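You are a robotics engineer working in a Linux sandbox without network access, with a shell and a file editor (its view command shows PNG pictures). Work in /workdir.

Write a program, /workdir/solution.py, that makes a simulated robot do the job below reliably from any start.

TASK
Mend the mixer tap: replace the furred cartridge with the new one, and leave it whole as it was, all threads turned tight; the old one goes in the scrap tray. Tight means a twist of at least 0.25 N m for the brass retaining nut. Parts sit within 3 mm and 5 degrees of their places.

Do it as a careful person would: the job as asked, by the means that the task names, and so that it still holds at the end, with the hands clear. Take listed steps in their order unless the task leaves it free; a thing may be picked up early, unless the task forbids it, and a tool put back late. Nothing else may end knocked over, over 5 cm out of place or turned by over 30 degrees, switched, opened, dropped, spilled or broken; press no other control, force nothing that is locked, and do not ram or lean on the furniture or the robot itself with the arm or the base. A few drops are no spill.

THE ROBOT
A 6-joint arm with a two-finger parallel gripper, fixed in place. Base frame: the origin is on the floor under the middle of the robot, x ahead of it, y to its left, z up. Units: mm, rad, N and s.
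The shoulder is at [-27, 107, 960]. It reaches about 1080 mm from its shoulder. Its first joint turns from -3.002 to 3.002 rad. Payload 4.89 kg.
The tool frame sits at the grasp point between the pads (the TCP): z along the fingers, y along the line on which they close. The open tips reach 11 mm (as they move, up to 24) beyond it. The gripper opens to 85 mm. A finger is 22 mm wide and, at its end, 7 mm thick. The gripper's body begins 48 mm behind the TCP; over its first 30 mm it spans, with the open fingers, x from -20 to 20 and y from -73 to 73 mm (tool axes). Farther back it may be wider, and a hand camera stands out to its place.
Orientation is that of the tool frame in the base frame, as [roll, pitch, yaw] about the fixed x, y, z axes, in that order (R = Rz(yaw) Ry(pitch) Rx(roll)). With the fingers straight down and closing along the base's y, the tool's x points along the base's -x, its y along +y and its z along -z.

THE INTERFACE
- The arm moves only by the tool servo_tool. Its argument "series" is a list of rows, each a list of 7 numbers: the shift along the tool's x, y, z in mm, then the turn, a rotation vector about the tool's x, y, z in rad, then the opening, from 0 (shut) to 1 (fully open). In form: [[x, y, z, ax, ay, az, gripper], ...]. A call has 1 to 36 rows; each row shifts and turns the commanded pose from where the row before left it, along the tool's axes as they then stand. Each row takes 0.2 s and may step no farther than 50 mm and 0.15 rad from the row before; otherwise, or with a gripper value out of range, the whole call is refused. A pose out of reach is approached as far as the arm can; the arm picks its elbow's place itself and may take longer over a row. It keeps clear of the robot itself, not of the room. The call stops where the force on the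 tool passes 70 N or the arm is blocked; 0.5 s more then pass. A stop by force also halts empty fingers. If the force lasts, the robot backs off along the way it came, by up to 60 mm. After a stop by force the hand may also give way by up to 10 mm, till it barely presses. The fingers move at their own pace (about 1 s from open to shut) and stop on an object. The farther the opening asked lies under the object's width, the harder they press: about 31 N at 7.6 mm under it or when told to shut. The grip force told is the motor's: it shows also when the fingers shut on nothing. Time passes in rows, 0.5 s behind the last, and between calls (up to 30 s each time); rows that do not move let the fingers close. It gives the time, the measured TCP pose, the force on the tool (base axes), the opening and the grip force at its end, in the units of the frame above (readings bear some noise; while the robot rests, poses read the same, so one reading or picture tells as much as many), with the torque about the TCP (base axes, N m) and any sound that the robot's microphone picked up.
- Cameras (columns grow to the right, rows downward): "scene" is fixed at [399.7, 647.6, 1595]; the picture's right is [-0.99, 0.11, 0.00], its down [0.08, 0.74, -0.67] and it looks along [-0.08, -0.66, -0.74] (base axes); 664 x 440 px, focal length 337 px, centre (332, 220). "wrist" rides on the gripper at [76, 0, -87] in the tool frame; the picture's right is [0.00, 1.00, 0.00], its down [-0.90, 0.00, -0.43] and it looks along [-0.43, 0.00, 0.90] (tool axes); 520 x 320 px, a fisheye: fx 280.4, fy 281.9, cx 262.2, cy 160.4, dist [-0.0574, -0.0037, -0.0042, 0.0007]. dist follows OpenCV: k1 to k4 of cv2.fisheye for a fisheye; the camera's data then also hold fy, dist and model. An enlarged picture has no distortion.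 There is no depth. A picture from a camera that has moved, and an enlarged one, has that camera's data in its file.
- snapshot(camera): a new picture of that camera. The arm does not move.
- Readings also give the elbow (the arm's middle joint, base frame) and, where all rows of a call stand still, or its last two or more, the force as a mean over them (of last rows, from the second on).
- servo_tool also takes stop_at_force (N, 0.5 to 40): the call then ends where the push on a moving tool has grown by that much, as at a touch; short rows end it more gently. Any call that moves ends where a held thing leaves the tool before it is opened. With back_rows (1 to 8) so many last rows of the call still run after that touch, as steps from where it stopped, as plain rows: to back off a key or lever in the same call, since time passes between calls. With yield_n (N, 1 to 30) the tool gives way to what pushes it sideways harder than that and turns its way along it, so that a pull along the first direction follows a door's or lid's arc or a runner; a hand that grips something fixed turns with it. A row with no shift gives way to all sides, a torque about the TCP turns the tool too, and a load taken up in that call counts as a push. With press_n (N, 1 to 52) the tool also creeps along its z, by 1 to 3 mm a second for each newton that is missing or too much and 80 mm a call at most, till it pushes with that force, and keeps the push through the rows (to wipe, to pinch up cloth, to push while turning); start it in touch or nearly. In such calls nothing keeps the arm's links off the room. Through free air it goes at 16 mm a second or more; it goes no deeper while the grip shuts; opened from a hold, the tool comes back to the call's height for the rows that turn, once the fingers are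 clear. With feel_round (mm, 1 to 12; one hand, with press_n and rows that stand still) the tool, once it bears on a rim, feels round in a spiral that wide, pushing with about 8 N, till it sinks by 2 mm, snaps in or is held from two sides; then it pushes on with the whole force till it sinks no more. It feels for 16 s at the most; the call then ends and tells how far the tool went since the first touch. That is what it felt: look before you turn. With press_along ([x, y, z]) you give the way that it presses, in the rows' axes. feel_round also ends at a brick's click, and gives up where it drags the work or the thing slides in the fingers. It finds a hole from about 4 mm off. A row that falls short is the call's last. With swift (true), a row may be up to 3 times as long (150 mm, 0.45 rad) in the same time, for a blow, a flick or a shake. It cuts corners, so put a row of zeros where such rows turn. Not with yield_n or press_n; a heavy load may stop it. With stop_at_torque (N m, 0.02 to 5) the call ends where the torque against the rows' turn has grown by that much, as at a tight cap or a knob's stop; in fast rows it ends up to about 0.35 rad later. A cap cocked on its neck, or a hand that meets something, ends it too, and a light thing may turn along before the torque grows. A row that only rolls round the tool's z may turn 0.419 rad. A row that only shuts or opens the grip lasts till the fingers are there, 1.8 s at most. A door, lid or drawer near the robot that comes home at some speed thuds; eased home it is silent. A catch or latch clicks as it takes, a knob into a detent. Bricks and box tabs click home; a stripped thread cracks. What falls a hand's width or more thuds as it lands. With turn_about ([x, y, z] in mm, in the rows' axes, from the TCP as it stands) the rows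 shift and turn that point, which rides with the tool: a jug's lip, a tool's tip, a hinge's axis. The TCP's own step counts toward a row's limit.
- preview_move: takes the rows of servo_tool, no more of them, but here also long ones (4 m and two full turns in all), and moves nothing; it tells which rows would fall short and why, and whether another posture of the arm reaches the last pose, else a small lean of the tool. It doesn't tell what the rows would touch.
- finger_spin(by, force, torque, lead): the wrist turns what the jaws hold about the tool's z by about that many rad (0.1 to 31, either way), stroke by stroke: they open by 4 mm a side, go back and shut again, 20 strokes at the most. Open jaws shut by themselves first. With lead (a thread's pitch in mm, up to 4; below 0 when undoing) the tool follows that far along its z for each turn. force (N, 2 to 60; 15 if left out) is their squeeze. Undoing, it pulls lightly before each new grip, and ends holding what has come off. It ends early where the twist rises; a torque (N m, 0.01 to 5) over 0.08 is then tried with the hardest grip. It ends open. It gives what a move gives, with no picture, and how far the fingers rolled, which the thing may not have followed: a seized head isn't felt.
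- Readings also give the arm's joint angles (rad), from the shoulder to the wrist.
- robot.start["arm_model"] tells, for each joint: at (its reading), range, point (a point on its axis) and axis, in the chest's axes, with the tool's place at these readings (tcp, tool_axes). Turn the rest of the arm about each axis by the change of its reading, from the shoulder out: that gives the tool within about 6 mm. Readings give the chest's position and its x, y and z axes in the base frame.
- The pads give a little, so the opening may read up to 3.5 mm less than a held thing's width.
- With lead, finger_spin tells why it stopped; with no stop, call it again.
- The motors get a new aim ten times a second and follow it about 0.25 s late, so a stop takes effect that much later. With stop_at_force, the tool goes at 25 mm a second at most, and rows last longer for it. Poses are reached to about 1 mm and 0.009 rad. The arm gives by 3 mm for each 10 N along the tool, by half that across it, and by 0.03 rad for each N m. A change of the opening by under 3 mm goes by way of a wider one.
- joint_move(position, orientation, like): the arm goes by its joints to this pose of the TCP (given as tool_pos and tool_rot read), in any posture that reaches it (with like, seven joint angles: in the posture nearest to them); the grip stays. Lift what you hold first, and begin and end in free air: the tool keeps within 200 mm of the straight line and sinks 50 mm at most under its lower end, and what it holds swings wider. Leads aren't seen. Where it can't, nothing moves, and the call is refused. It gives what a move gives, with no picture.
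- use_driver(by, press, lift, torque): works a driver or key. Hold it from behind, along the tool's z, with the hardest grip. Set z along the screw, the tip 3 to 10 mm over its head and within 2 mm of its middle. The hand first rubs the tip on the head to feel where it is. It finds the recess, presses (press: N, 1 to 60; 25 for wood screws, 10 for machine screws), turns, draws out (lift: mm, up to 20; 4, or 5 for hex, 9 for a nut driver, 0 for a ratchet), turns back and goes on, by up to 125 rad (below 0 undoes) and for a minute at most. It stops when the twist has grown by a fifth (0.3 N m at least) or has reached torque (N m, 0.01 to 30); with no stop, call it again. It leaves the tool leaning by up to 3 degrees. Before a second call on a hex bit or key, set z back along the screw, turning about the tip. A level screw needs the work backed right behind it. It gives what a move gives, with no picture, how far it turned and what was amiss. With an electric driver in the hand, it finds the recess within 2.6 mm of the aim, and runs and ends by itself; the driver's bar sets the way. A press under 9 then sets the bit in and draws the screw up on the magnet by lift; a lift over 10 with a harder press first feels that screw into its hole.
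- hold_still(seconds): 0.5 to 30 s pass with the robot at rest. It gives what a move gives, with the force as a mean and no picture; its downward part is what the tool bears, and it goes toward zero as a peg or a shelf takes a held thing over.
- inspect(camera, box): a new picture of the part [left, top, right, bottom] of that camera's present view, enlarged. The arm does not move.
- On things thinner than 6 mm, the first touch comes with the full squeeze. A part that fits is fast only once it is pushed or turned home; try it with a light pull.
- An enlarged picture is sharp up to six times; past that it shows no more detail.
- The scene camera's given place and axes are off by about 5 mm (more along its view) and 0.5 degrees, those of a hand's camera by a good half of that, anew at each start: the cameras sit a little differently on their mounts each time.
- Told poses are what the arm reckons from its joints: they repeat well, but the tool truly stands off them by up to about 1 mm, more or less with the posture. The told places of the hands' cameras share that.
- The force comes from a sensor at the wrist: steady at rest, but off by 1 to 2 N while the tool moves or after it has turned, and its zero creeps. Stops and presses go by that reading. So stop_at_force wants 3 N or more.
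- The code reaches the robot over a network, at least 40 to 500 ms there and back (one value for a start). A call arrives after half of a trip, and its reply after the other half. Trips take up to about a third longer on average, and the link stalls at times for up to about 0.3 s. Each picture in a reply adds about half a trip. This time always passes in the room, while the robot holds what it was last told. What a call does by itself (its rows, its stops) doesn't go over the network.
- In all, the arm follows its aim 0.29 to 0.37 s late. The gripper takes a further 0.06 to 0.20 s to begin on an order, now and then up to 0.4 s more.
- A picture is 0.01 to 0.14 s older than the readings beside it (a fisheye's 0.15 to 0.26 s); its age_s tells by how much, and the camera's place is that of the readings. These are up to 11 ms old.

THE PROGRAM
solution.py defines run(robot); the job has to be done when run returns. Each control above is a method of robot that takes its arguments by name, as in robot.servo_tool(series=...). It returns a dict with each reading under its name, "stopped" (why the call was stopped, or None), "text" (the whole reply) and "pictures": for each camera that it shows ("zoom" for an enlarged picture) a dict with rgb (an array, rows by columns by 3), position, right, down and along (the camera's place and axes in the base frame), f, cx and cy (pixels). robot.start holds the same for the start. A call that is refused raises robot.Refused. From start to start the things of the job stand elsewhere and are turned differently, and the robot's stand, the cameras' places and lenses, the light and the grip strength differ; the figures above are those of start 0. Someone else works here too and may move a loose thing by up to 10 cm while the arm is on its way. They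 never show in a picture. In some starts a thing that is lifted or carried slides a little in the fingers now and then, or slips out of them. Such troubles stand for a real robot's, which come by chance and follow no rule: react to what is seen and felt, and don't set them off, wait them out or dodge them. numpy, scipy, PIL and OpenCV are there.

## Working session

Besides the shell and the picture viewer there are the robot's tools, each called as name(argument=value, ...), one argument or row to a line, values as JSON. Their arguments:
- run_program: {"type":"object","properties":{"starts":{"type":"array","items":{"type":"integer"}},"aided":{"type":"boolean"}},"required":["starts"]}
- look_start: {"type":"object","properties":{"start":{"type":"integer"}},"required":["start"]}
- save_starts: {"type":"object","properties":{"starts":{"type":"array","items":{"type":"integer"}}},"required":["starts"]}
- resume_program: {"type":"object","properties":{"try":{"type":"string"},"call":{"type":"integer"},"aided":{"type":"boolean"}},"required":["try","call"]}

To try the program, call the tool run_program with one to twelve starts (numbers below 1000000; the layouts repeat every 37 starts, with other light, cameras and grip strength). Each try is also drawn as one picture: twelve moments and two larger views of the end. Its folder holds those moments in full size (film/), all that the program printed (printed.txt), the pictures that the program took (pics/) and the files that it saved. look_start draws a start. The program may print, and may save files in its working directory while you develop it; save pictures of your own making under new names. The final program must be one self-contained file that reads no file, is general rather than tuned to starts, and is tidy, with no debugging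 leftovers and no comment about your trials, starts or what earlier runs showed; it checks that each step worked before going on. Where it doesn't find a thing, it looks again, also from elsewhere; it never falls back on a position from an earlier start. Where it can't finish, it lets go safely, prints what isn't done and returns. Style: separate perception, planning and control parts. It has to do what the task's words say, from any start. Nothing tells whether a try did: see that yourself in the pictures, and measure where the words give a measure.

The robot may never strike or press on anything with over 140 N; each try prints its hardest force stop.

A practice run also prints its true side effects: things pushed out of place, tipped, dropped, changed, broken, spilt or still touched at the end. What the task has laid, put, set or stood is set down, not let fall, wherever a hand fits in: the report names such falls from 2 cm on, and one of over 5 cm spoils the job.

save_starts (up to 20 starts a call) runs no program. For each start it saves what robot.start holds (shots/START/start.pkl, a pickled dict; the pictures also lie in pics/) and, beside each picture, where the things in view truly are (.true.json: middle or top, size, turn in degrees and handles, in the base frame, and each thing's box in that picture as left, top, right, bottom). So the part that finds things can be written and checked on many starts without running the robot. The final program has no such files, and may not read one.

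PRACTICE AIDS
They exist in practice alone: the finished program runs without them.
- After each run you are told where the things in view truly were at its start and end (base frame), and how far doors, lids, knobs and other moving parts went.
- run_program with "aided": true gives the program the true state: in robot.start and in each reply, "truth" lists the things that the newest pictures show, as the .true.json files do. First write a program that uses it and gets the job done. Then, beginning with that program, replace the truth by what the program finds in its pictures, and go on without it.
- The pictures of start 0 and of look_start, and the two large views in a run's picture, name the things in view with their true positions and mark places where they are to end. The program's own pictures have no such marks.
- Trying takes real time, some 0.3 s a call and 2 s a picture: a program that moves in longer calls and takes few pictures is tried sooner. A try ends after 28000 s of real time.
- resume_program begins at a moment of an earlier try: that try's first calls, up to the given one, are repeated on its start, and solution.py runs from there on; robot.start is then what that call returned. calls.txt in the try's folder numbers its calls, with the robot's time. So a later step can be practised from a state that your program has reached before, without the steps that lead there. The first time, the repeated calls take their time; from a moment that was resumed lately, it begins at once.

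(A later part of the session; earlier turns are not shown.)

```bash
cd /workdir/dev; cat src/38_parts_seen.py
```

```text
def align_marks(view, part, pose):
    """A cartridge's pose, turned by a quarter if that brings its y axis onto the dark marks on its shoulder."""
    def darkness(option):
        contrasts = [0.1]
        for side in (90, 270):
            points = np.array([apply(option @ turn(z=(side + aside) * DEG), [(r, 0, 42.2) for r in (13.5, 15, 16.3)])
                               for aside in (0, -17, 17)])
            seen = view.shows(points.reshape(-1, 3), [(part.mesh, option)]).reshape(3, 3).all(0)
            if seen.any():
                mark, *beside = sample(view.log, view.project(points[:, seen]))[..., 2].mean(1)
                contrasts.append(min(beside) - mark)
        return max(contrasts)

    return max((pose, pose @ turn(z=np.pi / 2)), key=darkness)


# ---- The tap and its parts

GOOD_FIT = 0.58
SEATED = (2, 2, 4, 0.05, 0.05, 0.2)
IN_FINGERS = (8, 1, 8, 0.02, 0.3, 0.3)


def convincing(part, fit):
    """The ring's teeth blur its outline, so less is asked of it."""
    return fit.quality > (0.7 if part is RING else 1) * GOOD_FIT


def on_axis(part, pose):
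    """Whether a part with this pose in the tap's frame has at least entered its close fit."""
    return length(place(pose)[:2]) < 2.4 and lean(pose) < 4 * DEG and -3 < pose[2, 3] - part.seat < part.entry


def well_seated(part, pose):
    """Whether a part with this pose in the tap's frame is in its place."""
    twist = 0 if part in (DOME, NUT) else abs(wrap(heading(pose), part.period))
    return length(place(pose) - part.seat * UP) < 2.4 and lean(pose) < 3.5 * DEG and twist < 3.5 * DEG


def spun(pose, period, step=7.5 * DEG):
    """The pose turned about its own axis through one period, the small turns first."""
    return [pose @ turn(z=angle) for angle in sorted(wrap(np.arange(0, period - 1e-6, step), period), key=abs)]


def rocked(mesh, pose, angles):
    """The pose leant by these angles in eight directions about the mesh's middle."""
    middle = shift(*apply(pose, mesh.middle))
    return [middle @ turn(angle * np.cos(way), angle * np.sin(way)) @ inverse(middle) @ pose
            for angle in angles for way in np.arange(8) * np.pi / 4]


def resting(mesh, attitude, point):
    """The pose in which a mesh with this attitude rests on a level surface, its middle over the point."""
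    attitude = moved_to(attitude, (0, 0, 0))
    return moved_to(attitude, point - np.r_[apply(attitude, mesh.middle)[:2], mesh.lowest(attitude)])


def ways_to_lie(part, point):
    attitudes = spun(np.eye(4), part.period)
    for fall in part.falls:
        attitudes += [spin @ fall for spin in spun(np.eye(4), part.period if fall is ON_HEAD else 2 * np.pi)]
    return [resting(part.mesh, attitude, point) for attitude in attitudes]


def ways_to_perch(part, seat):
    return [shift(z=above) @ pose for upright in spun(seat, part.period, 15 * DEG)
            for pose in [upright, *rocked(part.mesh, upright, (16 * DEG, 32 * DEG))]
            for above in range(0, int(TAP_HEIGHT - part.seat), 9)]


def best_of(view, part, fits, screens):
    fits = [fit for fit in fits if colour_agrees(view, part, fit.pose, screens)]
    if not fits:
        return Fit(np.eye(4), 0.0, 0.0)
    best = max(fits, key=lambda fit: fit.evidence)
    if part is RING:
        best.pose = align_teeth(view, best.pose)
    elif part in (OLD, NEW):
        best.pose = align_marks(view, part, best.pose)
    return best


def steadied(view, part, fit, believed):
    """Keep what a picture cannot tell: the turn by whole periods, and the distance of a part that has not moved."""
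    middle = apply(fit.pose, part.mesh.middle)
    sight, offset = unit(middle - view.eye), apply(believed, part.mesh.middle) - middle
    farther = offset @ sight
    if abs(farther) < (8 if part is RING else 3) and length(offset - farther * sight) < 1.3:
        fit.pose = shift(*farther * sight) @ fit.pose
    angle = heading(inverse(fit.pose) @ believed)
    fit.pose = fit.pose @ turn(z=angle - wrap(angle, part.period))
    return fit


def fit_standing(view, part, pose, screens):
    """A part that stands about where it is believed to."""
    fits = search([view], part.mesh, spun(pose, part.period)[:5], 12, screens=screens, keep=2)
    return steadied(view, part, best_of(view, part, fits, screens), pose)


def fit_anyhow(views, part, rough_fits, screens):
    """Settle between rough fits with a second view, and allow for a part that leans on something."""
    fits = [refine(views, part.mesh, fit.pose, FREE, screens=screens, spread=3) for fit in rough_fits]
    for angles in ((12 * DEG, 24 * DEG), (6 * DEG,)):
        best = max(fits, key=lambda fit: fit.evidence).pose
        sight = unit(views[0].eye - apply(best, part.mesh.middle))
        guesses = [shift(*sight * nearer) @ pose for pose in [best, *rocked(part.mesh, best, angles)]
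                   for nearer in (-6, 0, 6)]
        guesses.sort(key=lambda pose: -judge(views, part.mesh, pose, screens, spread=1.5).evidence)
        fits += [refine(views, part.mesh, pose, FREE, screens=screens) for pose in guesses[:3]]
    return best_of(views[0], part, fits, screens)


def fit_held(view, part, tool, in_hand):
    """A part between the fingers, which may have slid or swung there."""
    grip = tool @ shift(z=fingertips(part.width) - 5)
    guesses = [grip @ shift(z=slide) @ turn(y=swing * DEG) @ inverse(grip) @ pose
               for pose in spun(tool @ in_hand, part.period)[:5]
               for swing in (0, 7, -7, 15, -15) for slide in (0, 4, -4)]
    fits = search([view], part.mesh, guesses, 10, IN_FINGERS, tool)
    fit = steadied(view, part, best_of(view, part, fits, ()), tool @ in_hand)
    angle = heading(inverse(fit.pose) @ tool @ in_hand)
    if abs(angle) < 4 * DEG:
        fit.pose = fit.pose @ turn(z=angle / 2)
    return fit


def fit_on_tap(view, part, seat, screens):
    """A part that sits on its seat or is stuck above it."""
    guesses = [pose @ shift(z=above) for pose in spun(seat, part.period)[:8]
               for above in np.arange(0, part.entry + 4, 3)]
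    fits = search([view], part.mesh, guesses, 2, SEATED, screens=screens)
    return steadied(view, part, best_of(view, part, fits, screens), seat)


def fit_tap(views, mesh, pose, reach, turns=(0,), heights=(0,), slack=SLIDING, screens=()):
    guesses = [pose @ shift(z=z) @ turn(z=angle * DEG) for angle in turns for z in heights]
    return search(views, mesh, guesses, reach, slack, screens=screens, keep=2)[0]
```

```bash
cd /workdir/dev; cat src/40_planning.py src/50_control.py
```

```text
# ======================================================================================================
# Planning
# ======================================================================================================

class World:
    """Where everything is believed to be."""

    def __init__(self):
        self.board = self.tap = self.tray = self.leaflet = None
        self.fitted = {part: shift(z=part.seat) for part in (OLD, NUT, DOME, RING, LEVER)}   # in the tap's frame
        self.loose = {}
        self.held = self.in_hand = None
        self.bumps = []

    @property
    def level(self):
        return self.board[2, 3]

    def seat(self, part):
        return self.tap @ shift(z=part.seat)

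    def enter(self, part, pose):
        """Note where a part has been seen."""
        self.forget(part)
        local = inverse(self.tap) @ pose
        if on_axis(part, local):
            height = local[2, 3] if local[2, 3] > part.seat + 2.4 else part.seat
            self.fitted[part] = shift(z=height) @ turn(z=heading(local))
        else:
            self.loose[part] = pose

    def forget(self, part):
        self.fitted.pop(part, None)
        self.loose.pop(part, None)

    def tap_mesh(self, without=None):
        return Mesh.joined([(BODY_MESH, np.eye(4))]
                           + [(part.mesh, pose) for part, pose in self.fitted.items() if part is not without])

    def parts(self, without=None):
        poses = {**{part: self.tap @ pose for part, pose in self.fitted.items()}, **self.loose}
        return [(part, pose) for part, pose in poses.items() if part is not without]

    def meshes(self, without=None):
        fixed = ((BODY_MESH, self.tap), (TRAY_MESH, self.tray), (LEAFLET_MESH, self.leaflet))
        return ([(mesh, pose) for mesh, pose in fixed if pose is not None]
                + [(part.mesh, pose) for part, pose in self.parts(without)])

    def things(self, without=None):
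        groups = [(BODY_SOLIDS, self.tap), (TRAY_SOLIDS, self.tray), ([box(*LEAFLET)], self.leaflet)]
        groups += [([drum(30, (0, 40))], bump) for bump in self.bumps]
        return Obstacles(groups + [(part.solids, pose) for part, pose in self.parts(without)])

    def ground(self):
        table = box((-900, 900), (-1200, 1200), (BOARD[2][0] - 500, BOARD[2][0]))
        return Obstacles([([box(*BOARD), table], self.board)])

    def surface_under(self, point):
        """The point, dropped onto the tap's plate, the tray's floor, the board or the table."""
        for frame, (xs, ys, zs) in ((self.tap, PLATE), (self.tray, TRAY_BOTTOM), (self.board, BOARD)):
            if frame is not None:
                x, y, _ = apply(inverse(frame), point)
                if xs[0] < x < xs[1] and ys[0] < y < ys[1]:
                    return apply(frame, (x, y, zs[1]))
        return np.r_[point[:2], self.level + BOARD[2][0]]

    def grounded(self, part, pose, eye):
        """A seen pose, moved along the line of sight onto the surface if it is all but there."""
        middle = apply(pose, part.mesh.middle)
        gap = part.mesh.lowest(pose) - self.surface_under(middle)[2]
        return shift(*-gap * (eye - middle) / (eye - middle)[2]) @ pose if abs(gap) < 2.5 else pose

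    def inset(self, point):
        """How far the point lies inside the board's edge."""
        x, y, _ = apply(inverse(self.board), point)
        return min(x - BOARD[0][0], BOARD[0][1] - x, BOARD[1][1] - abs(y))

    def in_tray(self, part):
        if self.tray is None or part not in self.loose:
            return False
        local = apply(inverse(self.tray) @ self.loose[part], part.mesh.corners)
        return (abs(local[:, :2]) < (TRAY_BOTTOM[0][1], TRAY_BOTTOM[1][1])).all() and local[:, 2].min() < 8


class Obstacles:
    def __init__(self, groups):
        solids = [(inverse(pose @ own), half, rounding)
                  for members, pose in groups if pose is not None for own, half, rounding in members]
        self.frames, self.halves, self.roundings = (np.array(column) for column in zip(*solids))

    def gap(self, balls):
        """The least distance from the solids to any of these balls (rows of x, y, z and radius)."""
        local = self.frames[:, :3, :3] @ balls[:, :3].T + self.frames[:, :3, 3:]
        x, y, z = np.moveaxis(abs(local) - self.halves[:, :, None], 1, 0)

        def corner(a, b):
            return np.hypot(np.maximum(a, 0), np.maximum(b, 0)) + np.minimum(np.maximum(a, b), 0)

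        return (corner(corner(x, y) - self.roundings[:, None], z) - balls[:, 3]).min()


def as_balls(points):
    return np.c_[points, np.zeros(len(points))]


@functools.lru_cache(maxsize=None)
def hand_points(opening):
    grids = [np.meshgrid(*(np.linspace(*span, int(np.ptp(span) / 13) + 2) for span in spans))
             for spans in hand_boxes(opening) + HAND_FITTINGS]
    return np.concatenate([np.reshape(grid, (3, -1)).T for grid in grids])


class Posture:
    """The arm, elbow up, with its tool in a given pose."""

    UPPER_ARM, FOREARM, OFFSET, WRIST, HAND = 425.0, 392.0, 134.0, 100.0, 242.0
    LONGEST, ROLL_LIMIT = 806.0, 2.95

    def __init__(self, shoulder, tool):
        self.shoulder, self.tool = shoulder, tool
        wrist = apply(tool, (0, 0, -self.HAND)) - shoulder
        self.swing = np.arctan2(wrist[1], wrist[0]) - np.arcsin(min(1.0, self.OFFSET / length(wrist[:2])))
        self.outward, self.sideways = turn(z=self.swing)[:3, :2].T
        back = unit(np.cross(self.sideways, tool[:3, 2]))
        self.roll = np.arctan2(-back @ tool[:3, 1], back @ tool[:3, 0])
        self.forearm_end = wrist + self.WRIST * back - self.OFFSET * self.sideways
        self.span = length(self.forearm_end)
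        self.ahead = self.forearm_end @ self.outward

    @property
    def possible(self):
        return 250 < self.span < self.LONGEST + 0.1 and self.ahead > 60 and abs(self.roll) < self.ROLL_LIMIT

    @property
    def headroom(self):
        """How much higher the tool could go."""
        return np.sqrt(max(0.0, self.LONGEST ** 2 - self.ahead ** 2)) - self.forearm_end[2]

    def balls(self, opening):
        """The hand, the wrist and the forearm."""
        cosine = (self.span ** 2 + self.UPPER_ARM ** 2 - self.FOREARM ** 2) / (2 * self.span * self.UPPER_ARM)
        rise = np.arctan2(self.forearm_end[2], self.ahead) + np.arccos(np.clip(cosine, -1, 1))
        elbow = self.shoulder + self.UPPER_ARM * (np.cos(rise) * self.outward + np.sin(rise) * UP)
        end = self.shoulder + self.forearm_end
        links = ([(*apply(self.tool, (0, 0, -back)), radius)
                  for back, radius in ((120, 42), (150, 44), (180, 48), (215, 56), (260, 56))]
                 + [(*end + self.sideways * aside, 62) for aside in (70, 145)]
                 + [(*point, 62) for point in np.linspace(end, elbow, 6)])
        return np.r_[as_balls(apply(self.tool, hand_points(round(opening)))), links]


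@dataclass
class Grasp:
    in_part: np.ndarray   # the tool's pose in the part's frame
    width: float
    opening: float


def grasp_pose(width, around, swing, height, depth):
    """The tool in a part's frame: fingers closing across the axis at a height, their tips `depth` beyond it."""
    return shift(z=height) @ turn(z=around) @ turn(y=swing) @ FINGERS_DOWN @ shift(z=depth - fingertips(width))


def usual_grasp(part, around=0.0, spare=16):
    """From straight above, as the part is held to be fitted."""
    return Grasp(grasp_pose(part.width, around, 0, part.tips, 0), part.width, part.width + spare)


def drawn_back(tool, distance=55):
    return tool @ shift(z=-distance)


CAMERA = np.array([76.0, 0.0, -87.0])
SIGHT = np.array([-np.sin(19 * DEG), 0.0, np.cos(19 * DEG)])
CRUISE = 90       # the least height over the board at which anything is moved sideways
MOST_LEAN = 61 * DEG


class Planner:
    def __init__(self, world, shoulder):
        self.world = world
        self.shoulder = shoulder

    def posture(self, tool):
        return Posture(self.shoulder, tool)

    def between(self, start, goal, step):
        """Poses on a straight way; the hand turns the way round that its wrist allows."""
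        def split(tool):
            tilt = leaning(-tool[:3, 2])
            return np.r_[place(tool), rotation_vector(tilt), heading(inverse(tilt) @ tool)]

        first, last = self.posture(start), self.posture(goal)
        by_joints = (last.swing - last.roll) - (first.swing - first.roll)
        a, b = split(start), split(goal)
        b[6] = a[6] + by_joints + wrap(b[6] - a[6] - by_joints)
        count = int(max(length((b - a)[:3]) / step, (length((b - a)[3:6]) + abs(b[6] - a[6])) / 0.14)) + 1
        return [shift(*c[:3]) @ turn(*c[3:6]) @ turn(z=c[6]) @ FINGERS_DOWN for c in np.linspace(a, b, count + 1)]

    def route(self, start, goal, opening, step):
        """The lowest clear way from above the start to above the goal."""
        world = self.world
        things, ground = world.things(), world.ground()
        load = apply(world.in_hand, world.held.mesh.ends.mean(1)[::3]) if world.held else np.zeros((0, 3))

        def clear(tool, margin, cruise):
            posture = self.posture(tool)
            balls = np.r_[posture.balls(opening), as_balls(apply(tool, load))]
            return (posture.possible and balls[balls[:, 3] == 0, 2].min() > world.level + cruise
                    and min(things.gap(balls), ground.gap(balls)) > margin)

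        for margin, cruise in ((14, CRUISE), (8, 45), (4, 15)):
            for z in np.arange(min(start[2, 3], goal[2, 3]), max(start[2, 3], goal[2, 3], world.level + 350) + 1, 10):
                poses = self.between(*(at_height(end, max(z, end[2, 3])) for end in (start, goal)), step)
                poses = [shift(z=min(0, self.posture(pose).headroom)) @ pose for pose in poses]
                if all(clear(pose, margin, cruise) for pose in poses[-1:] + poses[:-1]):
                    return poses
        raise Setback('there is no clear way for the arm')

    def viewpoint(self, point, azimuth, apart_from=None):
        """A pose from which the hand camera sees the point well, as near to the given side as can be."""
        things, ground, screens = self.world.things(), self.world.ground(), self.world.meshes()
        probes = point + loop(22, 5)[::6]
        options = []
        for distance, tilt, aside in itertools.product((240, 300, 380), (0, 15, 30, 45), range(-180, 180, 20)):
            tool = turn(z=azimuth + aside * DEG) @ turn(y=tilt * DEG) @ FINGERS_DOWN
            tool = moved_to(tool, point - apply(tool, CAMERA + distance * SIGHT))
            options.append((distance / 2 + 1.5 * tilt + abs(aside) / 2, tool))
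        options.sort(key=lambda option: option[0])
        for may_hide in (0, 0.5, 1):
            for _, tool in options:
                posture, eye = self.posture(tool), apply(tool, CAMERA)
                if not posture.possible or apart_from is not None and unit(eye - point) @ unit(apart_from - point) > 0.9:
                    continue
                balls = posture.balls(FULL_OPENING)
                if things.gap(balls) > 16 and ground.gap(balls) > 40 and np.any(
                        [mesh.hides(pose, eye, probes) for mesh, pose in screens], 0).mean() <= may_hide:
                    return tool
        return None

    def room(self, tool, grasp, things):
        """The gap to other things while the hand comes to this pose and closes; below 0 if it cannot."""
        ground = self.world.ground()
        gaps = []
        for back, opening in ((0, grasp.opening), (0, grasp.width), (25, grasp.opening), (55, grasp.opening)):
            posture = self.posture(drawn_back(tool, back))
            if not posture.possible:
                return -1
            balls = posture.balls(opening)
            gaps.append(things.gap(balls) - 1)
            if gaps[-1] < 0 or ground.gap(balls) < 1:
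                return -1
        return min(gaps)

    def fitting_pose(self, part, in_hand, seat):
        """The tool's pose with the held part on its seat, the camera as near to the spout's side as can be."""
        poses = spun(seat, 2 * np.pi, part.period) if part in (OLD, NEW, NUT) else [seat]
        tools = [pose @ inverse(in_hand) for pose in poses]
        return min(tools, key=lambda tool: abs(wrap(heading(tool) - heading(seat))))

    def fitting_grasp(self, part, pose):
        """The best usual grasp of a loose part in this pose, or None if it lies so that there is none."""
        if lean(pose) > 30 * DEG:
            return None
        things = self.world.things(without=part)
        options = []
        for around, spare in itertools.product(np.arange(-180, 180, 60 if part is NUT else 15) * DEG, (16, 7)):
            grasp = usual_grasp(part, around, spare)
            tool = pose @ grasp.in_part
            fitting = self.fitting_pose(part, inverse(grasp.in_part), self.world.seat(part))
            if part is LEVER and abs(np.sin(around)) > 0.3 or not self.posture(fitting).possible:
                continue
            room = self.room(tool, grasp, things)
            if room >= 0:
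                turned = abs(self.posture(tool).roll) + 2 * abs(wrap(heading(fitting) - heading(self.world.tap)))
                askew = abs(np.sin(around)) if part is LEVER else 0
                options.append((turned + 4 * askew - 0.3 * min(room, 15) - 0.3 * spare, grasp))
        return min(options, key=lambda option: option[0])[1] if options else None

    @staticmethod
    def other_grasps(part, pose):
        """Grasps across the part's axis, from any side that the hand can lean to, with what each costs."""
        level_way = 0 if part is NUT else np.arctan2(pose[2, 1], pose[2, 0])
        low, high = part.band
        heights = (high - 12, high - 18) if part in (OLD, NEW) else ((low + high) / 2, low + 2, high - 2)
        for around, swing in itertools.product(range(0, 360, 30 if part is NUT else 15), range(-180, 180, 15)):
            attitude = pose @ grasp_pose(0, level_way + around * DEG, swing * DEG, 0, 0)
            tilt, slope = lean(attitude @ FINGERS_DOWN), abs(attitude[2, 1])
            if tilt > MOST_LEAN or slope > 0.55:
                continue
            width = part.width / np.cos(30 * DEG) if part is NUT and around % 60 else part.width
            for (rank, height), depth, spare in itertools.product(enumerate(heights), (8, 3, 0), (16, 7)):
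                grasp = Grasp(grasp_pose(width, level_way + around * DEG, swing * DEG, height, depth),
                              width, width + spare)
                yield tilt ** 2 + 2 * slope + 0.15 * rank - 0.04 * depth - 0.04 * spare, grasp

    @staticmethod
    def ways_to_put(part, pose, grasp):
        """Leans of the hand that bring the grasped part nearer to standing, with what each costs."""
        for tilt in np.arange(-60, 46, 15) * DEG:
            attitude = turn(y=tilt) @ FINGERS_DOWN @ inverse(grasp.in_part)
            if lean(attitude) < part.rights + DEG:
                yield tilt ** 2 + 2 * lean(attitude), attitude
< truncated lines 304-616 >
...screw(pose, grasp)
        else:
            self.handler.close_on(pose, grasp)
        self.handler.take_over(part, inverse(grasp.in_part))
        arm.move(drawn_back(arm.pose, 8), 2)
        arm.move(at_height(arm.pose, (pose @ grasp.in_part)[2, 3] + self.clear_height(part)), 6)

    def stroke_start(self, pose, grasp, way):
        """The nut's pose, by whichever of its flats leaves the wrist a whole stroke to turn (1 is clockwise)."""
        def off_centre(option):
            return abs(self.planner.posture(option @ grasp.in_part).roll + way * self.STROKE / 2)

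        return min(spun(pose, 2 * np.pi, NUT.period), key=off_centre)

    def turn_nut(self, angle, step, limit):
        """Turn the gripped nut along its thread; tells whether the twist rose to the limit."""
        return self.arm.roll(angle, THREAD_PITCH * angle / (2 * np.pi), step, stop_at_torque=limit)

    def wind_back(self, first, opening, rise=0.0):
        """Open the fingers and roll back to where the stroke began, at the height that the nut has reached."""
        arm = self.arm
        arm.open(opening)
        goal = at_height(first, first[2, 3] + rise)
        arm.roll(self.planner.posture(goal).roll - self.planner.posture(arm.pose).roll, arm.pose[2, 3] - goal[2, 3])
        arm.settle(goal)
        arm.grip(NUT.width)

    def unscrew(self, pose, grasp):
        arm = self.arm
        pose = self.stroke_start(pose, grasp, -1)
        self.handler.close_on(pose, grasp)
        lead = THREAD_PITCH * self.STROKE / (2 * np.pi)
        left = THREAD_PITCH * THREAD_TURNS - (pose[2, 3] - self.world.seat(NUT)[2, 3])
        for stroke in range(1, 10):
            arm.advance(-1)
            if self.turn_nut(-self.STROKE / 2, 0.2, 0.7) or self.turn_nut(-self.STROKE / 2, 0.25, 0.7):
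                raise Setback('the nut does not turn')
            if stroke * lead > left - 1:
                height = arm.pose[2, 3]
                arm.advance(-2.5)
                if arm.pose[2, 3] > height + 1.5:
                    return
                arm.advance(2.5)
            self.wind_back(pose @ grasp.in_part, grasp.opening, min(stroke * lead, left))
        raise Setback('the nut does not come off')

    def insert(self, part, home):
        """Feel for the way into the close fit: wherever the part catches, lift it and try a little aside."""
        arm = self.arm
        if arm.feel(shift(z=part.entry + 5) @ home):
            raise Setback(f'the {part.name} met something over the tap')
        for x, y, twist in self.FEELING:
            trial = home @ shift(x, y) @ turn(z=twist * DEG)
            arm.settle(shift(z=part.entry + 3.5) @ trial)
            arm.feel(shift(z=-3) @ trial, force=4.5, step=0.8)
            if arm.pose[2, 3] < home[2, 3] + 0.7 * part.entry:
                return
            arm.advance(-3)
        raise Setback(f'the {part.name} does not find its way in')

    def push_on(self, part, seat):
        """Lower the held part onto its seat and press it home; the nut goes only as far as its thread."""
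        arm = self.arm
        home = self.planner.fitting_pose(part, self.world.in_hand, seat)
        arm.sounds = ''
        self.insert(part, home)
        for force, wiggle in ((part.press, 0.0), (1.4 * part.press, 4 * DEG)):
            arm.press(force, wiggle)
            if part is NUT or 'snap' in arm.sounds or arm.pose[2, 3] < home[2, 3] + (1 if part.snaps else 2):
                return
        raise Setback(f'the {part.name} does not go home')

    def screw_on(self, pose):
        """Run the nut, which lies on the start of its thread in this pose, down to its seat, and tighten it."""
        arm, grasp = self.arm, usual_grasp(NUT)
        pose = self.stroke_start(pose, grasp, 1)
        first = pose @ grasp.in_part
        self.handler.close_on(pose, grasp)
        free_run, turned = THREAD_TURNS * 2 * np.pi - 25 * DEG, 0.0
        for _ in range(9):
            arm.advance(1.2)
            end = turned + self.STROKE
            while turned < end - 0.01:
                brisk = turned < free_run - 0.01
                angle = min(end - turned, min(free_run - turned, self.STROKE / 2) if brisk else 1.0)
                if self.turn_nut(angle, *((0.15, 0.3) if brisk else (0.03, 0.18))):
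                    return self.tighten(grasp)
                turned += angle
            self.wind_back(first, grasp.opening, -THREAD_PITCH * min(turned / (2 * np.pi), THREAD_TURNS))
        raise Setback('the nut does not catch its thread')

    def tighten(self, grasp):
        """Twist on in small steps, measuring against what the wrist reads with the fingers open."""
        arm = self.arm
        arm.open(grasp.opening)
        flats = np.round(self.planner.posture(arm.pose).roll / NUT.period)
        arm.roll(-flats * NUT.period - 2 * DEG)
        arm.settle(self.world.seat(NUT) @ turn(z=heading(arm.pose) - heading(self.world.tap)) @ grasp.in_part)
        slack = arm.twist
        arm.grip(NUT.width)
        for _ in range(25):
            arm.roll(0.025)
            if arm.twist - slack > self.TIGHT:
                return arm.twist - slack
        raise Setback('the nut does not get tight')


class Lookout:
    """Takes the camera to where things can be seen, and enters what it finds in the world."""

    def __init__(self, arm, world, planner, handler):
        self.arm, self.world, self.planner, self.handler = arm, world, planner, handler
        self.first_overview = []

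    def look_from(self, tool):
        self.arm.opening = FULL_OPENING
        self.handler.travel(tool)

    def overview_poses(self, frame):
        poses = []
        for aside in (0, 170, -170):
            options = (frame @ shift(ahead, aside, 380) @ FINGERS_DOWN for ahead in (210, 250, 170, 300, 120, 360))
            poses += itertools.islice((pose for pose in options if self.planner.posture(pose).possible), 1)
        return poses

    def glide(self, goal):
        """Move high over the table, before anything is known about what stands on it."""
        self.arm.follow(self.planner.between(self.arm.pose, goal, 35)[1:], 45, still=1)
        return self.arm.snapshot()

    def find_tap(self):
        """Find the board and the tap on it, looking round from the height at which the arm starts."""
        arm, world = self.arm, self.world
        pictures = arm.robot.start['pictures']
        views = [View(pictures['scene']), arm.view(pictures['wrist'])]
        height = arm.pose[2, 3]
        for bearing in (None, 0.0, -0.7, 0.7):
            if bearing is not None:
                views.append(self.glide(turn(z=bearing) @ shift(520, 0, height) @ turn(z=np.pi) @ FINGERS_DOWN))
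            board = find_board(views, np.arange(600, 901, 20))
            for pose in self.overview_poses(at_height(board, height - 380))[:1]:
                views.append(self.glide(pose))
            board = find_board(views[-1:] * 2 + views, board[2, 3] + np.arange(-60, 61, 10))
            view = arm.close_up(apply(board, (20, 0, 100)), 150)
            fit = fit_tap([view], world.tap_mesh(), board, 50, (0, 4, -4), range(-24, 25, 8), UPRIGHT)
            if fit.quality > 0.45:
                world.board = world.tap = levelled(fit.pose)
                arm.cast = colour_cast(views[-1], world.board)
                return
        raise Trouble('the tap is nowhere to be seen')

    def calibrate(self):
        """Learn how the hand camera sits from the lever's dots, and its height by touching the board."""
        arm, world = self.arm, self.world
        lever, sightings = world.seat(LEVER), []
        for ahead, aside, height, roll in ((130, 50, 320, 0), (130, -50, 320, 0), (40, 0, 275, 0),
                                           (0, 0, 240, -1.9), (0, 0, 240, 0), (0, 0, 240, 1.9)):
            tool = lever @ shift(ahead, aside, height - LEVER.seat) @ turn(z=roll) @ FINGERS_DOWN
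            self.look_from(shift(z=min(0, self.planner.posture(tool).headroom)) @ tool)
            view = arm.close_up(apply(lever, (6, 0, 33)), 45)
            dots = find_dots(view, lever, 15)
            if dots is not None:
                sightings.append((view, dots))
                arm.mount, lever, misfits = solve_mount(sightings, world.seat(LEVER))
        if len(sightings) < 5 or np.sort(misfits)[4] > 0.7:
            raise Setback('the dots on the lever were not seen well')
        world.board = world.tap = lever @ shift(z=-LEVER.seat)
        spot = next(self.planner.parkings(DOME, np.eye(4), usual_grasp(DOME)), None)
        if spot is None:
            raise Setback('the board has no free place within reach')
        error = self.handler.touch_board(place(spot)) - world.level
        arm.correct_height(self.first_overview, error)
        world.board = world.tap = shift(z=error) @ world.tap

    def overview(self):
        views = []
        for pose in self.overview_poses(self.world.board):
            self.look_from(pose)
            views.append(self.arm.snapshot())
        return views

    def survey(self, views):
        """Enter the leaflet and the tray as these views show them."""
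        world = self.world
        tap = [(world.tap_mesh(), world.tap)]
        world.leaflet = find_leaflet(views, world.board, tap)
        world.tray = find_tray(views, world.level, tap)

    def check_tray(self):
        """Look at the tray from where the hand is, and from farther off if it is not seen."""
        world = self.world
        for pose in [None, *self.overview_poses(world.board)]:
            if pose is not None:
                self.handler.travel(pose)
            load = [(world.held.mesh, self.arm.pose @ world.in_hand)] if world.held else []
            tray = find_tray([self.arm.snapshot()], world.level, [(world.tap_mesh(), world.tap)] + load)
            if tray is not None:
                world.tray = tray
                return
        raise Setback('the scrap tray is not to be seen')

    def check_tap(self, part):
        """Measure where the tap stands, and how the part sits on it: its pose in the tap's frame, or None."""
        world = self.world
        screens = [(part.mesh, world.seat(part))]
        mesh = world.tap_mesh(without=part)
        for _ in range(2):
            self.look_from(world.tap @ shift(z=235) @ FINGERS_DOWN)
            view = self.arm.close_up(apply(world.tap, (8, 0, 140)), 62)
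            fit = fit_tap([view], mesh, world.tap, 8, screens=screens)
            if fit.quality < GOOD_FIT:
                fit = fit_tap([view], mesh, world.tap, 25, range(-24, 25, 3), screens=screens)
            if fit.quality > 0.45:
                break
            fit = fit_tap(self.overview(), mesh, world.tap, 120, range(-40, 41, 4), screens=screens)
            if fit.quality > 0.35:
                world.tap = levelled(at_height(fit.pose, world.level))
        else:
            raise Setback('the tap is not seen clearly')
        self.arm.correct_height([view], np.clip(world.level - fit.pose[2, 3], -1, 1))
        world.tap = at_height(levelled(fit.pose @ shift(z=DOME.seat)), world.level)
        fit = fit_on_tap(view, part, world.seat(part), [(mesh, world.tap)])
        pose = fit.pose if convincing(part, fit) else self.examine_top(part)
        return None if pose is None else inverse(world.tap) @ pose

    def look_at(self, point, radius, apart_from=None):
        tool = self.planner.viewpoint(point, heading(self.world.tap), apart_from)
        if tool is None:
            return None
        self.look_from(tool)
        return self.arm.close_up(point, radius)

    def examine(self, part, point, guesses, reach, believed=None):
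        """Look for a part round a point; gives its pose, or None."""
        world = self.world
        screens = world.meshes(without=part)
        view = self.look_at(point, part.mesh.radius + 40)
        if view is None:
            return None
        if believed is not None and lean(believed) < 3 * DEG:
            fit = fit_standing(view, part, believed, screens)
            if convincing(part, fit):
                return world.grounded(part, fit.pose, view.eye)
        fits = search([view], part.mesh, guesses, reach, screens=screens, keep=8)
        rough = best_of(view, part, fits, screens)
        if rough.quality < 0.25:
            return None
        middle = apply(rough.pose, part.mesh.middle)
        second = self.look_at(middle, part.mesh.radius + 25, apart_from=view.eye)
        views = [view, second] if second else [view]
        fit = fit_anyhow(views, part, fits[:5], screens)
        apart = world.things(without=part).gap(as_balls(apply(fit.pose, [part.mesh.middle]))) > 0
        if convincing(part, fit) and (apart or reach < 20):
            return world.grounded(part, fit.pose, np.mean([view.eye for view in views], axis=0))
        return None

    def examine_top(self, part):
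        seat = self.world.seat(part)
        return self.examine(part, apply(seat, (0, 0, 25)), ways_to_perch(part, seat), 12)

    def leads(self, part, last):
        """Points at which a part may lie: where it last was, what stands out in an overview, then all round."""
        world = self.world
        if last is not None:
            yield last
        for fresh in (False, True) if last is None else (True,):
            views = self.overview() if fresh else self.first_overview
            masks = [tinted(view.log, part.tint) for view in views] if part is NEW else [
                changed(view, earlier, world.level) for view, earlier in zip(views, self.first_overview)]
            known = [(mesh, pose) for mesh, pose in world.meshes() if mesh not in (BODY_MESH, TRAY_MESH)]
            masks = [mask & ~silhouettes(view, [*view.screens, *known, (TAP_TOP, world.tap)])
                     for view, mask in zip(views, masks)]
            points = patches(views, masks, world.level + 12)
            yield from itertools.islice((p for p in points if length(p - place(world.tap)) < 600), 5)
        for x, y in itertools.product((160, 40, -110), (-240, -120, 0, 120, 240)):
            yield apply(world.board, (x, y, 0))

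    def locate(self, part):
        """Find a part that is loose, wherever it has got to; it may also have dropped into its place on the tap."""
        world = self.world
        believed = world.loose.pop(part, None)
        last = None if believed is None else apply(believed, part.mesh.middle)
        pose = None
        if last is not None and length((last - place(world.tap))[:2]) < 60 and last[2] > world.level + part.seat:
            pose = self.examine_top(part)
        leads = self.leads(part, last)
        while pose is None:
            point = next(leads, None)
            if point is None:
                raise Trouble(f'the {part.name} is nowhere to be seen')
            point = world.surface_under(point)
            pose = self.examine(part, point + UP * part.mesh.middle[2], ways_to_lie(part, point), 50, believed)
            believed = None
        world.enter(part, pose)
```

```bash
cd /workdir/dev; cat src/60_job.py
```

```text
# ======================================================================================================
# The job
# ======================================================================================================

class Job:
    ATTEMPTS = 6

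    def __init__(self, robot):
        shoulder = np.add(robot.start['chest position'], robot.start['arm_model']['point'][0])
        self.arm = Arm(robot)
        self.world = World()
        self.planner = Planner(self.world, shoulder)
        self.handler = Handler(self.arm, self.world, self.planner)
        self.fitter = Fitter(self.arm, self.world, self.planner, self.handler)
        self.lookout = Lookout(self.arm, self.world, self.planner, self.handler)

    def steps(self):
        return ([('find the tap', self.lookout.find_tap), ('measure the workplace', self.measure),
                 ('stand the new cartridge ready', functools.partial(self.make_ready, NEW))]
                + [(f'take off the {part.name}', functools.partial(self.remove, part))
                   for part in (LEVER, RING, DOME, NUT)]
                + [('put the furred cartridge in the scrap tray', self.scrap)]
                + [(f'fit the {part.name}', functools.partial(self.install, part))
                   for part in (NEW, NUT, DOME, RING, LEVER)]
                + [('see that the furred cartridge is still in the tray', self.scrap)])

    def measure(self):
        lookout = self.lookout
        lookout.first_overview = lookout.overview()
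        lookout.survey(lookout.first_overview)
        self.world.bumps = [shift(*next(lookout.leads(NEW, None))[:2], self.world.level)]
        lookout.calibrate()
        self.world.bumps = []
        lookout.survey(lookout.first_overview)

    def put_down(self, choose_pose, opening):
        """Set the held part down in the pose that is chosen, choosing anew if something is in the way."""
        part = self.world.held
        self.world.bumps = []
        for leeway in (9, 15, 30):
            pose = choose_pose()
            if pose is not None and self.handler.set_down(pose, opening, leeway):
                self.world.bumps = []
                return
        raise Setback(f'there is no free place for the {part.name}')

    def grasp_in_use(self):
        return Grasp(inverse(self.world.in_hand), self.arm.holding, self.arm.holding + 16)

    def park(self):
        """Set the held part down on the board: on its foot, or as it hangs if it is far from upright."""
        part, grasp = self.world.held, self.grasp_in_use()
        attitude = self.arm.pose @ self.world.in_hand
        if lean(attitude) < 35 * DEG:
            attitude = np.eye(4)
        self.put_down(lambda: next(self.planner.parkings(part, attitude, grasp), None), grasp.opening)

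    def see_on_tap(self, part):
        """Look how a part sits on the tap; gives its pose there."""
        world = self.world
        sits = self.lookout.check_tap(part)
        world.enter(part, world.tap @ (shift(z=TAP_HEIGHT) if sits is None else sits))
        if part not in world.fitted:
            raise Setback(f'the {part.name} is not seen in its place')
        return sits

    def lift_off(self, part):
        self.see_on_tap(part)
        self.fitter.take_off(part)

    def make_ready(self, part):
        """See to it that a part stands off the tap, where it can be gripped from above; gives that grasp."""
        world = self.world
        for _ in range(8):
            if part not in world.fitted:
                self.lookout.locate(part)
            if part in world.fitted:
                self.lift_off(part)
                self.park()
                continue
            grasp = self.planner.fitting_grasp(part, world.loose[part])
            if grasp:
                return grasp
            grasp, pose = self.planner.regrasp(part, world.loose[part])
            self.handler.pick(part, grasp)
            if not self.handler.set_down(pose, grasp.opening):
                self.park()
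        raise Setback(f'the {part.name} does not stay on its foot')

    def remove(self, part):
        """Take a part off and leave it standing on the board."""
        grasp = self.make_ready(part)
        if self.world.loose[part][2, 3] > self.world.level + 2:
            self.handler.pick(part, grasp)
            self.park()
            self.make_ready(part)

    def scrap(self):
        world = self.world
        if OLD in world.fitted:
            self.lift_off(OLD)
        else:
            self.lookout.locate(OLD)
            if world.in_tray(OLD):
                return
            self.handler.pick(OLD, self.make_ready(OLD))
        grasp = self.grasp_in_use()
        if world.tray is not None:
            pose = self.planner.tray_pose(OLD, grasp)
            if pose is not None:
                tool = pose @ grasp.in_part
                self.handler.travel(shift(z=min(CRUISE, self.planner.posture(tool).headroom)) @ tool)
        self.lookout.check_tray()
        self.put_down(lambda: self.planner.tray_pose(OLD, grasp), grasp.opening)
        self.lookout.locate(OLD)
        if not world.in_tray(OLD):
            raise Setback('the furred cartridge is not in the tray')

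    def bring(self, part, seat):
        """Fetch a part, hold it over its seat and look how it sits in the fingers."""
        arm, world = self.arm, self.world
        self.handler.pick(part, self.make_ready(part))
        self.handler.travel(shift(z=self.fitter.clear_height(part))
                            @ self.planner.fitting_pose(part, world.in_hand, seat))
        view = arm.close_up(apply(arm.pose @ world.in_hand, (0, 0, part.mesh.middle[2])), 50)
        fit = fit_held(view, part, arm.pose, world.in_hand)
        if not convincing(part, fit):
            raise Setback(f'the {part.name} is not seen clearly in the fingers')
        world.in_hand = inverse(arm.pose) @ fit.pose
        if lean(FINGERS_DOWN @ world.in_hand) > 8 * DEG:
            raise Setback(f'the {part.name} has swung in the fingers')

    def install(self, part):
        world = self.world
        twist = {NUT: Fitter.WIND_UP}.get(part, 0.0)
        if part is LEVER:
            twist = wrap(heading(world.fitted[NEW]), NEW.period) / 2
        self.bring(part, world.seat(part) @ turn(z=twist))
        self.fitter.push_on(part, world.seat(part) @ turn(z=twist))
        self.handler.let_go(part.width + 16)
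        sits = self.see_on_tap(part)
        if part is NUT:
            torque = self.fitter.screw_on(world.tap @ shift(z=sits[2, 3]) @ turn(z=heading(sits)))
            print(f'The nut was tightened to {torque:.2f} N m.')
            sits = self.see_on_tap(part)
        if not well_seated(part, sits):
            raise Setback(f'the {part.name} does not sit right')

    def recover(self):
        """Get the hand empty and clear after a setback."""
        arm, world = self.arm, self.world
        if world.board is None:
            return
        with contextlib.suppress(Setback):
            arm.send([], still=6)
            if world.held and arm.holding:
                self.handler.rise(arm.pose[2, 3] - world.level + 45)
                self.park()
        if world.held and arm.holding:
            arm.feel(at_height(arm.pose, world.level), step=2)
        self.handler.let_go(max(arm.opening, arm.width + 16))

    def attempt(self, name, action):
        for tried in range(self.ATTEMPTS):
            try:
                if tried:
                    self.recover()
                action()
                return
            except Setback as setback:
                print(f'Setback ({name}): {setback}.')
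        raise Trouble('it went wrong too often')

    def run(self):
        steps = self.steps()
        try:
            while steps:
                self.attempt(*steps[0])
                print(f'Done: {steps.pop(0)[0]}.')
        except Trouble as trouble:
            print(f'Stopped: {trouble}. Not done: ' + '; '.join(name for name, _ in steps) + '.')
            with contextlib.suppress(Setback):
                self.recover()
        if self.world.board is not None:
            with contextlib.suppress(Setback):
                self.handler.rise(260)


def run(robot):
    Job(robot).run()
```

```bash
cd /workdir/dev; sed -n 295,400p src/40_planning.py; sed -n 1,232p src/50_control.py
```

```text
                yield tilt ** 2 + 2 * slope + 0.15 * rank - 0.04 * depth - 0.04 * spare, grasp

    @staticmethod
    def ways_to_put(part, pose, grasp):
        """Leans of the hand that bring the grasped part nearer to standing, with what each costs."""
        for tilt in np.arange(-60, 46, 15) * DEG:
            attitude = turn(y=tilt) @ FINGERS_DOWN @ inverse(grasp.in_part)
            if lean(attitude) < part.rights + DEG:
                yield tilt ** 2 + 2 * lean(attitude), attitude
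            elif lean(pose) > 125 * DEG and abs(lean(attitude) - np.pi / 2) < DEG:
                top = part.mesh.lowest(FINGERS_DOWN @ moved_to(attitude, (0, 0, 0)))
                if part is not LEVER or attitude[2, 0] > -0.2:
                    yield tilt ** 2 + 4 - 0.03 * top, attitude

    def workable(self, part, pose, options):
        """Those of the (cost, grasp, attitude) for which there is room to pick up and put down, the cheapest first."""
        things, itself = self.world.things(without=part), Obstacles([(part.solids, pose)])
        for _, grasp, attitude in sorted(options, key=lambda option: option[0]):
            tool = pose @ grasp.in_part
            put = resting(part.mesh, attitude, np.zeros(3)) @ grasp.in_part
            if (apply(put, hand_points(round(grasp.width)))[:, 2].min() > 1
                    and itself.gap(as_balls(apply(tool, hand_points(round(grasp.width + 5))))) > 0.5
                    and self.room(tool, grasp, things) >= 0):
                yield grasp, attitude

    def rightings(self, part, pose):
        return self.workable(part, pose, [(cost + more, grasp, attitude)
                                          for cost, grasp in self.other_grasps(part, pose)
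                                          for more, attitude in self.ways_to_put(part, pose, grasp)])

    def regrasp(self, part, pose):
        """A grasp of a part that lies badly, and where to put it down: nearer to standing, or else with more room."""
        for grasp, attitude in itertools.islice(self.rightings(part, pose), 12):
            for goal in self.parkings(part, attitude, grasp):
                return grasp, goal
        shifts = self.workable(part, pose, [(cost, grasp, pose) for cost, grasp in self.other_grasps(part, pose)])
        for grasp, attitude in itertools.islice(shifts, 3):
            for goal in itertools.islice(self.parkings(part, attitude, grasp), 0, 40, 3):
                if next(self.rightings(part, goal), None):
                    return grasp, goal
        raise Setback(f'the {part.name} lies where the hand cannot get at it')

    def free_spots(self, part, radius, near):
        """Places on the board with room for something of this radius, the best first."""
        world = self.world
        things = world.things(without=part)
        options = []
        for x, y in itertools.product(*(np.arange(low + 30, high - 29, 10) for low, high in BOARD[:2])):
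            point = apply(world.board, (x, y, 0))
            room = things.gap(np.array([[*point + 8 * UP, radius]]))
            rim = world.inset(point) - radius
            span = self.posture(shift(*point + 130 * UP) @ FINGERS_DOWN).span
            if room > 10:
                options.append((0.12 * length((point - near)[:2]) - min(room, 38) - 0.4 * min(rim, 35)
                                + 0.4 * max(0, span - 760), point))
        spots = []
        for _, point in sorted(options, key=lambda option: option[0]):
            if all(length(point - other) > 18 for other in spots):
                spots.append(point)
        return spots

    def parkings(self, part, attitude, grasp):
        """Poses on the board, with this lean, in which the grasped part can be put down, the best first."""
        world = self.world
        things = world.things(without=part)
        rolls = lean(attitude) > 60 * DEG
        radius = part.mesh.radius + 15 if rolls else part.width / 2
        near = place(world.loose.get(part, world.tap))
        facing = heading(world.tap) - heading(attitude @ grasp.in_part)
        spots = self.free_spots(part, radius, near)[:30] or self.free_spots(part, part.width / 2, near)[:30]
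        for margin, asides in ((12, (0,)), (12, range(-180, 180, 20)), (3, range(-180, 180, 20))):
            for point, aside in itertools.product(spots, sorted(asides, key=abs)):
                pose = turn(z=facing + aside * DEG) @ moved_to(attitude, (0, 0, 0))
                centre = apply(pose, (0, 0, np.mean(part.band)))
                pose = moved_to(pose, point - (*centre[:2], part.mesh.lowest(pose)))
                tool = shift(z=6) @ pose @ grasp.in_part
                if (self.posture(tool).headroom > 55 and self.room(tool, grasp, things) > margin
                        and things.gap(as_balls(apply(pose, part.mesh.ends.mean(1)))) > margin + 5):
                    yield pose

    def tray_pose(self, part, grasp):
        """The pose in which the grasped part is stood in the tray, away from where the tray overhangs the board."""
        world = self.world
        things = world.things(without=part)
        facing = heading(world.tap) - heading(grasp.in_part)
        points = apply(world.tray, list(itertools.product((0, 12, -12, 22, -22), (0, 12, -12), [TRAY_FLOOR])))
        points = sorted(points, key=lambda point: length(point - points[0]) - 2 * min(world.inset(point), 25))
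        for margin, point, aside in itertools.product((8, 2), points, sorted(range(-180, 180, 20), key=abs)):
            pose = shift(*point) @ turn(z=facing + aside * DEG)
            if self.room(pose @ grasp.in_part, grasp, things) > margin:
                return pose
        return None


# ======================================================================================================
# Control
# ======================================================================================================

class Arm:
    """Moves, grips and pictures. `pose` is what the arm measures, `aim` the best guess at its commanded pose."""

    def __init__(self, robot):
        self.robot = robot
        self.mount, self.cast = np.eye(4), 0.0
        self.opening = FULL_OPENING
        self.holding = None   # the width of what the fingers should be holding
        self.sounds = ''
        self._read(robot.start)
        self.first_pose = self.aim = self.pose

    def _read(self, reply):
        self.pose = shift(*reply['tool_pos'])
        self.pose[:3, :3] = Rotation.from_euler('xyz', reply['tool_rot']).as_matrix()
        self.width = reply['width']
        self.force = np.array(reply['ft_force'])
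        self.twist = reply['torque'][2]
        self.sounds += str(reply.get('heard') or '')

    def send(self, steps, still=0, **options):
        """Run these steps; tells whether one of the asked-for stops ended them."""
        rows = [[*map(float, step), self.opening / FULL_OPENING] for step in [*steps, *np.zeros((still, 6))]]
        for step in steps:
            self.aim = self.aim @ shift(*step[:3]) @ turn(*step[3:])
        for first in range(0, len(rows), 36):
            try:
                reply = self.robot.servo_tool(series=rows[first:first + 36], **options)
            except self.robot.Refused as refusal:
                raise Setback(f'a move was refused ({refusal})') from refusal
            self._read(reply)
            stopped = reply['stopped'] or ''
            if stopped:
                self.aim = self.pose
            lost = 'left the tool' in stopped
            if self.holding and (lost or self.width < self.holding - 8):
                self.holding = None
                raise Setback('the part has slipped from the fingers')
            if stopped and options and not lost:
                return True
            if stopped and steps or 'out of reach' in reply['text']:
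                raise Setback(f'the arm was held up ({stopped or "out of reach"})')
        return False

    def follow(self, poses, step=40, **options):
        self.aim = blend(self.aim, self.pose, 0.4) if self.near(self.aim, 1.8, 0.02) else self.pose
        steps = []
        for start, end in zip([self.aim, *poses], poses):
            change = inverse(start) @ end
            spin = rotation_vector(change)
            count = int(max(length(place(change)) / step, length(spin) / 0.149)) + 1
            steps += [np.r_[apply(turn(*-spin * n / count), place(change)), spin] / count for n in range(count)]
        return self.send(steps, **options)

    def move(self, goal, step=40, **options):
        return self.follow([goal], step, **options)

    def near(self, goal, distance, angle):
        error = inverse(self.pose) @ goal
        return length(place(error)) < distance and length(rotation_vector(error)) < angle

    def settle(self, goal):
        """Take out what is left of the arm's error."""
        for _ in range(3):
            if not self.near(goal, 0.6, 0.007):
                self.move(goal, 5, still=1)

    def feel(self, goal, force=5, step=4):
        """Move gently toward the goal; tells whether something was touched on the way."""
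        return self.move(goal, step, stop_at_force=force)

    def advance(self, distance):
        self.send([(0, 0, distance, 0, 0, 0)], still=2)

    def roll(self, angle, advance=0.0, step=0.35, **options):
        """Turn about the tool's axis, clockwise as seen from the wrist."""
        count = int(abs(angle) / step) + 1
        return self.send([(0, 0, advance / count, 0, 0, angle / count)] * count, still=1, **options)

    def press(self, force, wiggle):
        rolls = np.diff(wiggle * np.sin(np.linspace(0, 2 * np.pi, 25))) if wiggle else ()
        self.send([(0, 0, 0, 0, 0, roll) for roll in rolls], still=4 if wiggle else 16, press_n=force)

    def open(self, opening=FULL_OPENING):
        self.holding = None
        self.opening = min(opening, FULL_OPENING)
        self.send([], still=1)

    def grip(self, width):
        self.opening = width - 15
        self.send([], still=1)
        if not -4 < self.width - width < 3:
            raise Setback(f'the fingers closed to {self.width:.0f} mm on a part of {width:.0f} mm')
        self.holding = width

    def correct_height(self, views, error):
        """Allow for the hand camera being higher by this much than it was taken to be in these views."""
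        self.mount = shift(*error * views[-1].told[2, :3]) @ self.mount
        for view in views:
            view.mount = self.mount

    def view(self, picture):
        hand = Mesh(*[block(*spans) for spans in hand_boxes(self.width + 1)])
        return View(picture, self.mount, [(hand, self.pose)], self.cast)

    def snapshot(self):
        return self.view(self.robot.snapshot(camera='wrist')['pictures']['wrist'])

    def close_up(self, point, radius):
        """An enlarged picture of what lies within a radius of the point."""
        lens = View(self.robot.start['pictures']['wrist'], self.mount)
        lens.told = self.pose @ inverse(self.first_pose) @ lens.told
        half = int(np.clip(radius * lens.pixels_per_mm(point), 44, lens.size.min() / 2))
        corner = np.clip(np.round(lens.project(point)) - half, 0, lens.size - 2 * half)
        reply = self.robot.inspect(camera='wrist', box=[int(edge) for edge in (*corner, *corner + 2 * half)])
        return self.view(reply['pictures']['zoom'])


class Handler:
    """Carries parts about, and keeps the world up to date as it does."""

    def __init__(self, arm, world, planner):
        self.arm, self.world, self.planner = arm, world, planner

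    def travel(self, goal):
        arm = self.arm
        step = 20 if self.world.held else 35
        route = self.planner.route(arm.pose, goal, max(arm.width, arm.opening), step)
        if not arm.near(route[0], 3, 0.03):
            arm.move(route[0], step)
        arm.follow(route[1:], step + 10, still=1)
        if not arm.near(goal, 2, 0.02):
            arm.move(goal, step, still=1)

    def rise(self, height):
        """Go straight up to this height over the board, or as far toward it as the arm reaches."""
        climb = min(self.world.level + height - self.arm.pose[2, 3], self.planner.posture(self.arm.pose).headroom)
        if climb > 2:
            self.arm.move(shift(z=climb) @ self.arm.pose, 20)

    def close_on(self, pose, grasp):
        """Bring the fingers round a part in this pose and shut them."""
        tool = pose @ grasp.in_part
        self.arm.opening = grasp.opening
        self.travel(drawn_back(tool))
        if self.arm.feel(drawn_back(tool, 1), step=5):
            raise Setback('the fingers met something on their way to a part')
        self.arm.settle(tool)
        self.arm.grip(grasp.width)

    def take_over(self, part, in_hand):
        self.world.forget(part)
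        self.world.held, self.world.in_hand = part, in_hand

    def pick(self, part, grasp):
        pose = self.world.loose[part]
        self.close_on(pose, grasp)
        self.take_over(part, inverse(self.arm.pose) @ pose)
        lift = min(part.entry + 10, self.planner.posture(self.arm.pose).headroom)
        self.arm.move(shift(z=lift) @ self.arm.pose, 5)

    def let_go(self, opening):
        """Open the fingers and draw them back; a part that was held is taken to be where it was let go."""
        arm, world = self.arm, self.world
        if world.held:
            world.loose[world.held] = arm.pose @ world.in_hand
            world.held = world.in_hand = None
        arm.open(opening)
        for distance in (55, 35, 15):
            if self.planner.posture(drawn_back(arm.pose, distance)).possible:
                arm.move(drawn_back(arm.pose, distance), 15)
                break

    def set_down(self, pose, opening, leeway=9):
        """Lower the held part into this pose until the surface bears it; gives up if that comes far too soon."""
        arm, world = self.arm, self.world
        part, tool = world.held, pose @ inverse(world.in_hand)
        self.travel(shift(z=50) @ tool)
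        touched = arm.feel(shift(z=5) @ tool, step=5) or arm.feel(shift(z=-12) @ tool, force=4, step=1.5)
        if not touched or arm.pose[2, 3] > tool[2, 3] + leeway:
            world.bumps.append(at_height(levelled(pose), world.level))
            arm.move(shift(z=50) @ tool, 15)
            return False
        self.let_go(opening)
        world.loose[part] = pose
        return True

    def touch_board(self, point):
        """The height of the board's face, felt with the shut fingertips."""
        tool = moved_to(self.world.tap @ FINGERS_DOWN, point + fingertips(0) * UP)
        self.arm.opening = 0.0
        self.travel(shift(z=40) @ tool)
        if self.arm.feel(shift(z=14) @ tool, step=5) or not self.arm.feel(shift(z=-14) @ tool, force=4, step=1):
            raise Setback('the board was not felt where it was seen')
        level = self.arm.pose[2, 3] - fingertips(0)
        self.arm.move(shift(z=CRUISE + 15) @ tool)
        self.arm.opening = FULL_OPENING
        return level


class Fitter:
    """The work at the tap: pulling off, pushing on, unscrewing and tightening."""

    STROKE = 240 * DEG
    TIGHT = 0.42          # N m: well over the 0.25 asked for, well under what turns the tap on the board
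    WIND_UP = 14 * DEG    # the nut turns this much between bearing on its seat and being tight
    FEELING = ([(x, y, 0) for y in (0, 0.9, -0.9) for x in (0, 0.9, -0.9)]
               + [(1.8, 0, 0), (-1.8, 0, 0), (0, 1.8, 0), (0, -1.8, 0), (0, 0, 3), (0, 0, -3)])

    def __init__(self, arm, world, planner, handler):
        self.arm, self.world, self.planner, self.handler = arm, world, planner, handler

    def clear_height(self, part):
        """How far over its seat a part is clear of the tap."""
        top = DOME.seat if part in (OLD, NEW) else OLD.seat + OLD.mesh.corners[:, 2].max()
        return top + 17 - part.seat

    def take_off(self, part):
        arm = self.arm
        sits = self.world.fitted[part]
        pose = self.world.tap @ moved_to(turn(z=wrap(heading(sits), part.period)), place(sits))
        grasp = usual_grasp(part)
        if part is NUT:
            self.unscrew(pose, grasp)
        else:
            self.handler.close_on(pose, grasp)
        self.handler.take_over(part, inverse(grasp.in_part))
        arm.move(drawn_back(arm.pose, 8), 2)
```

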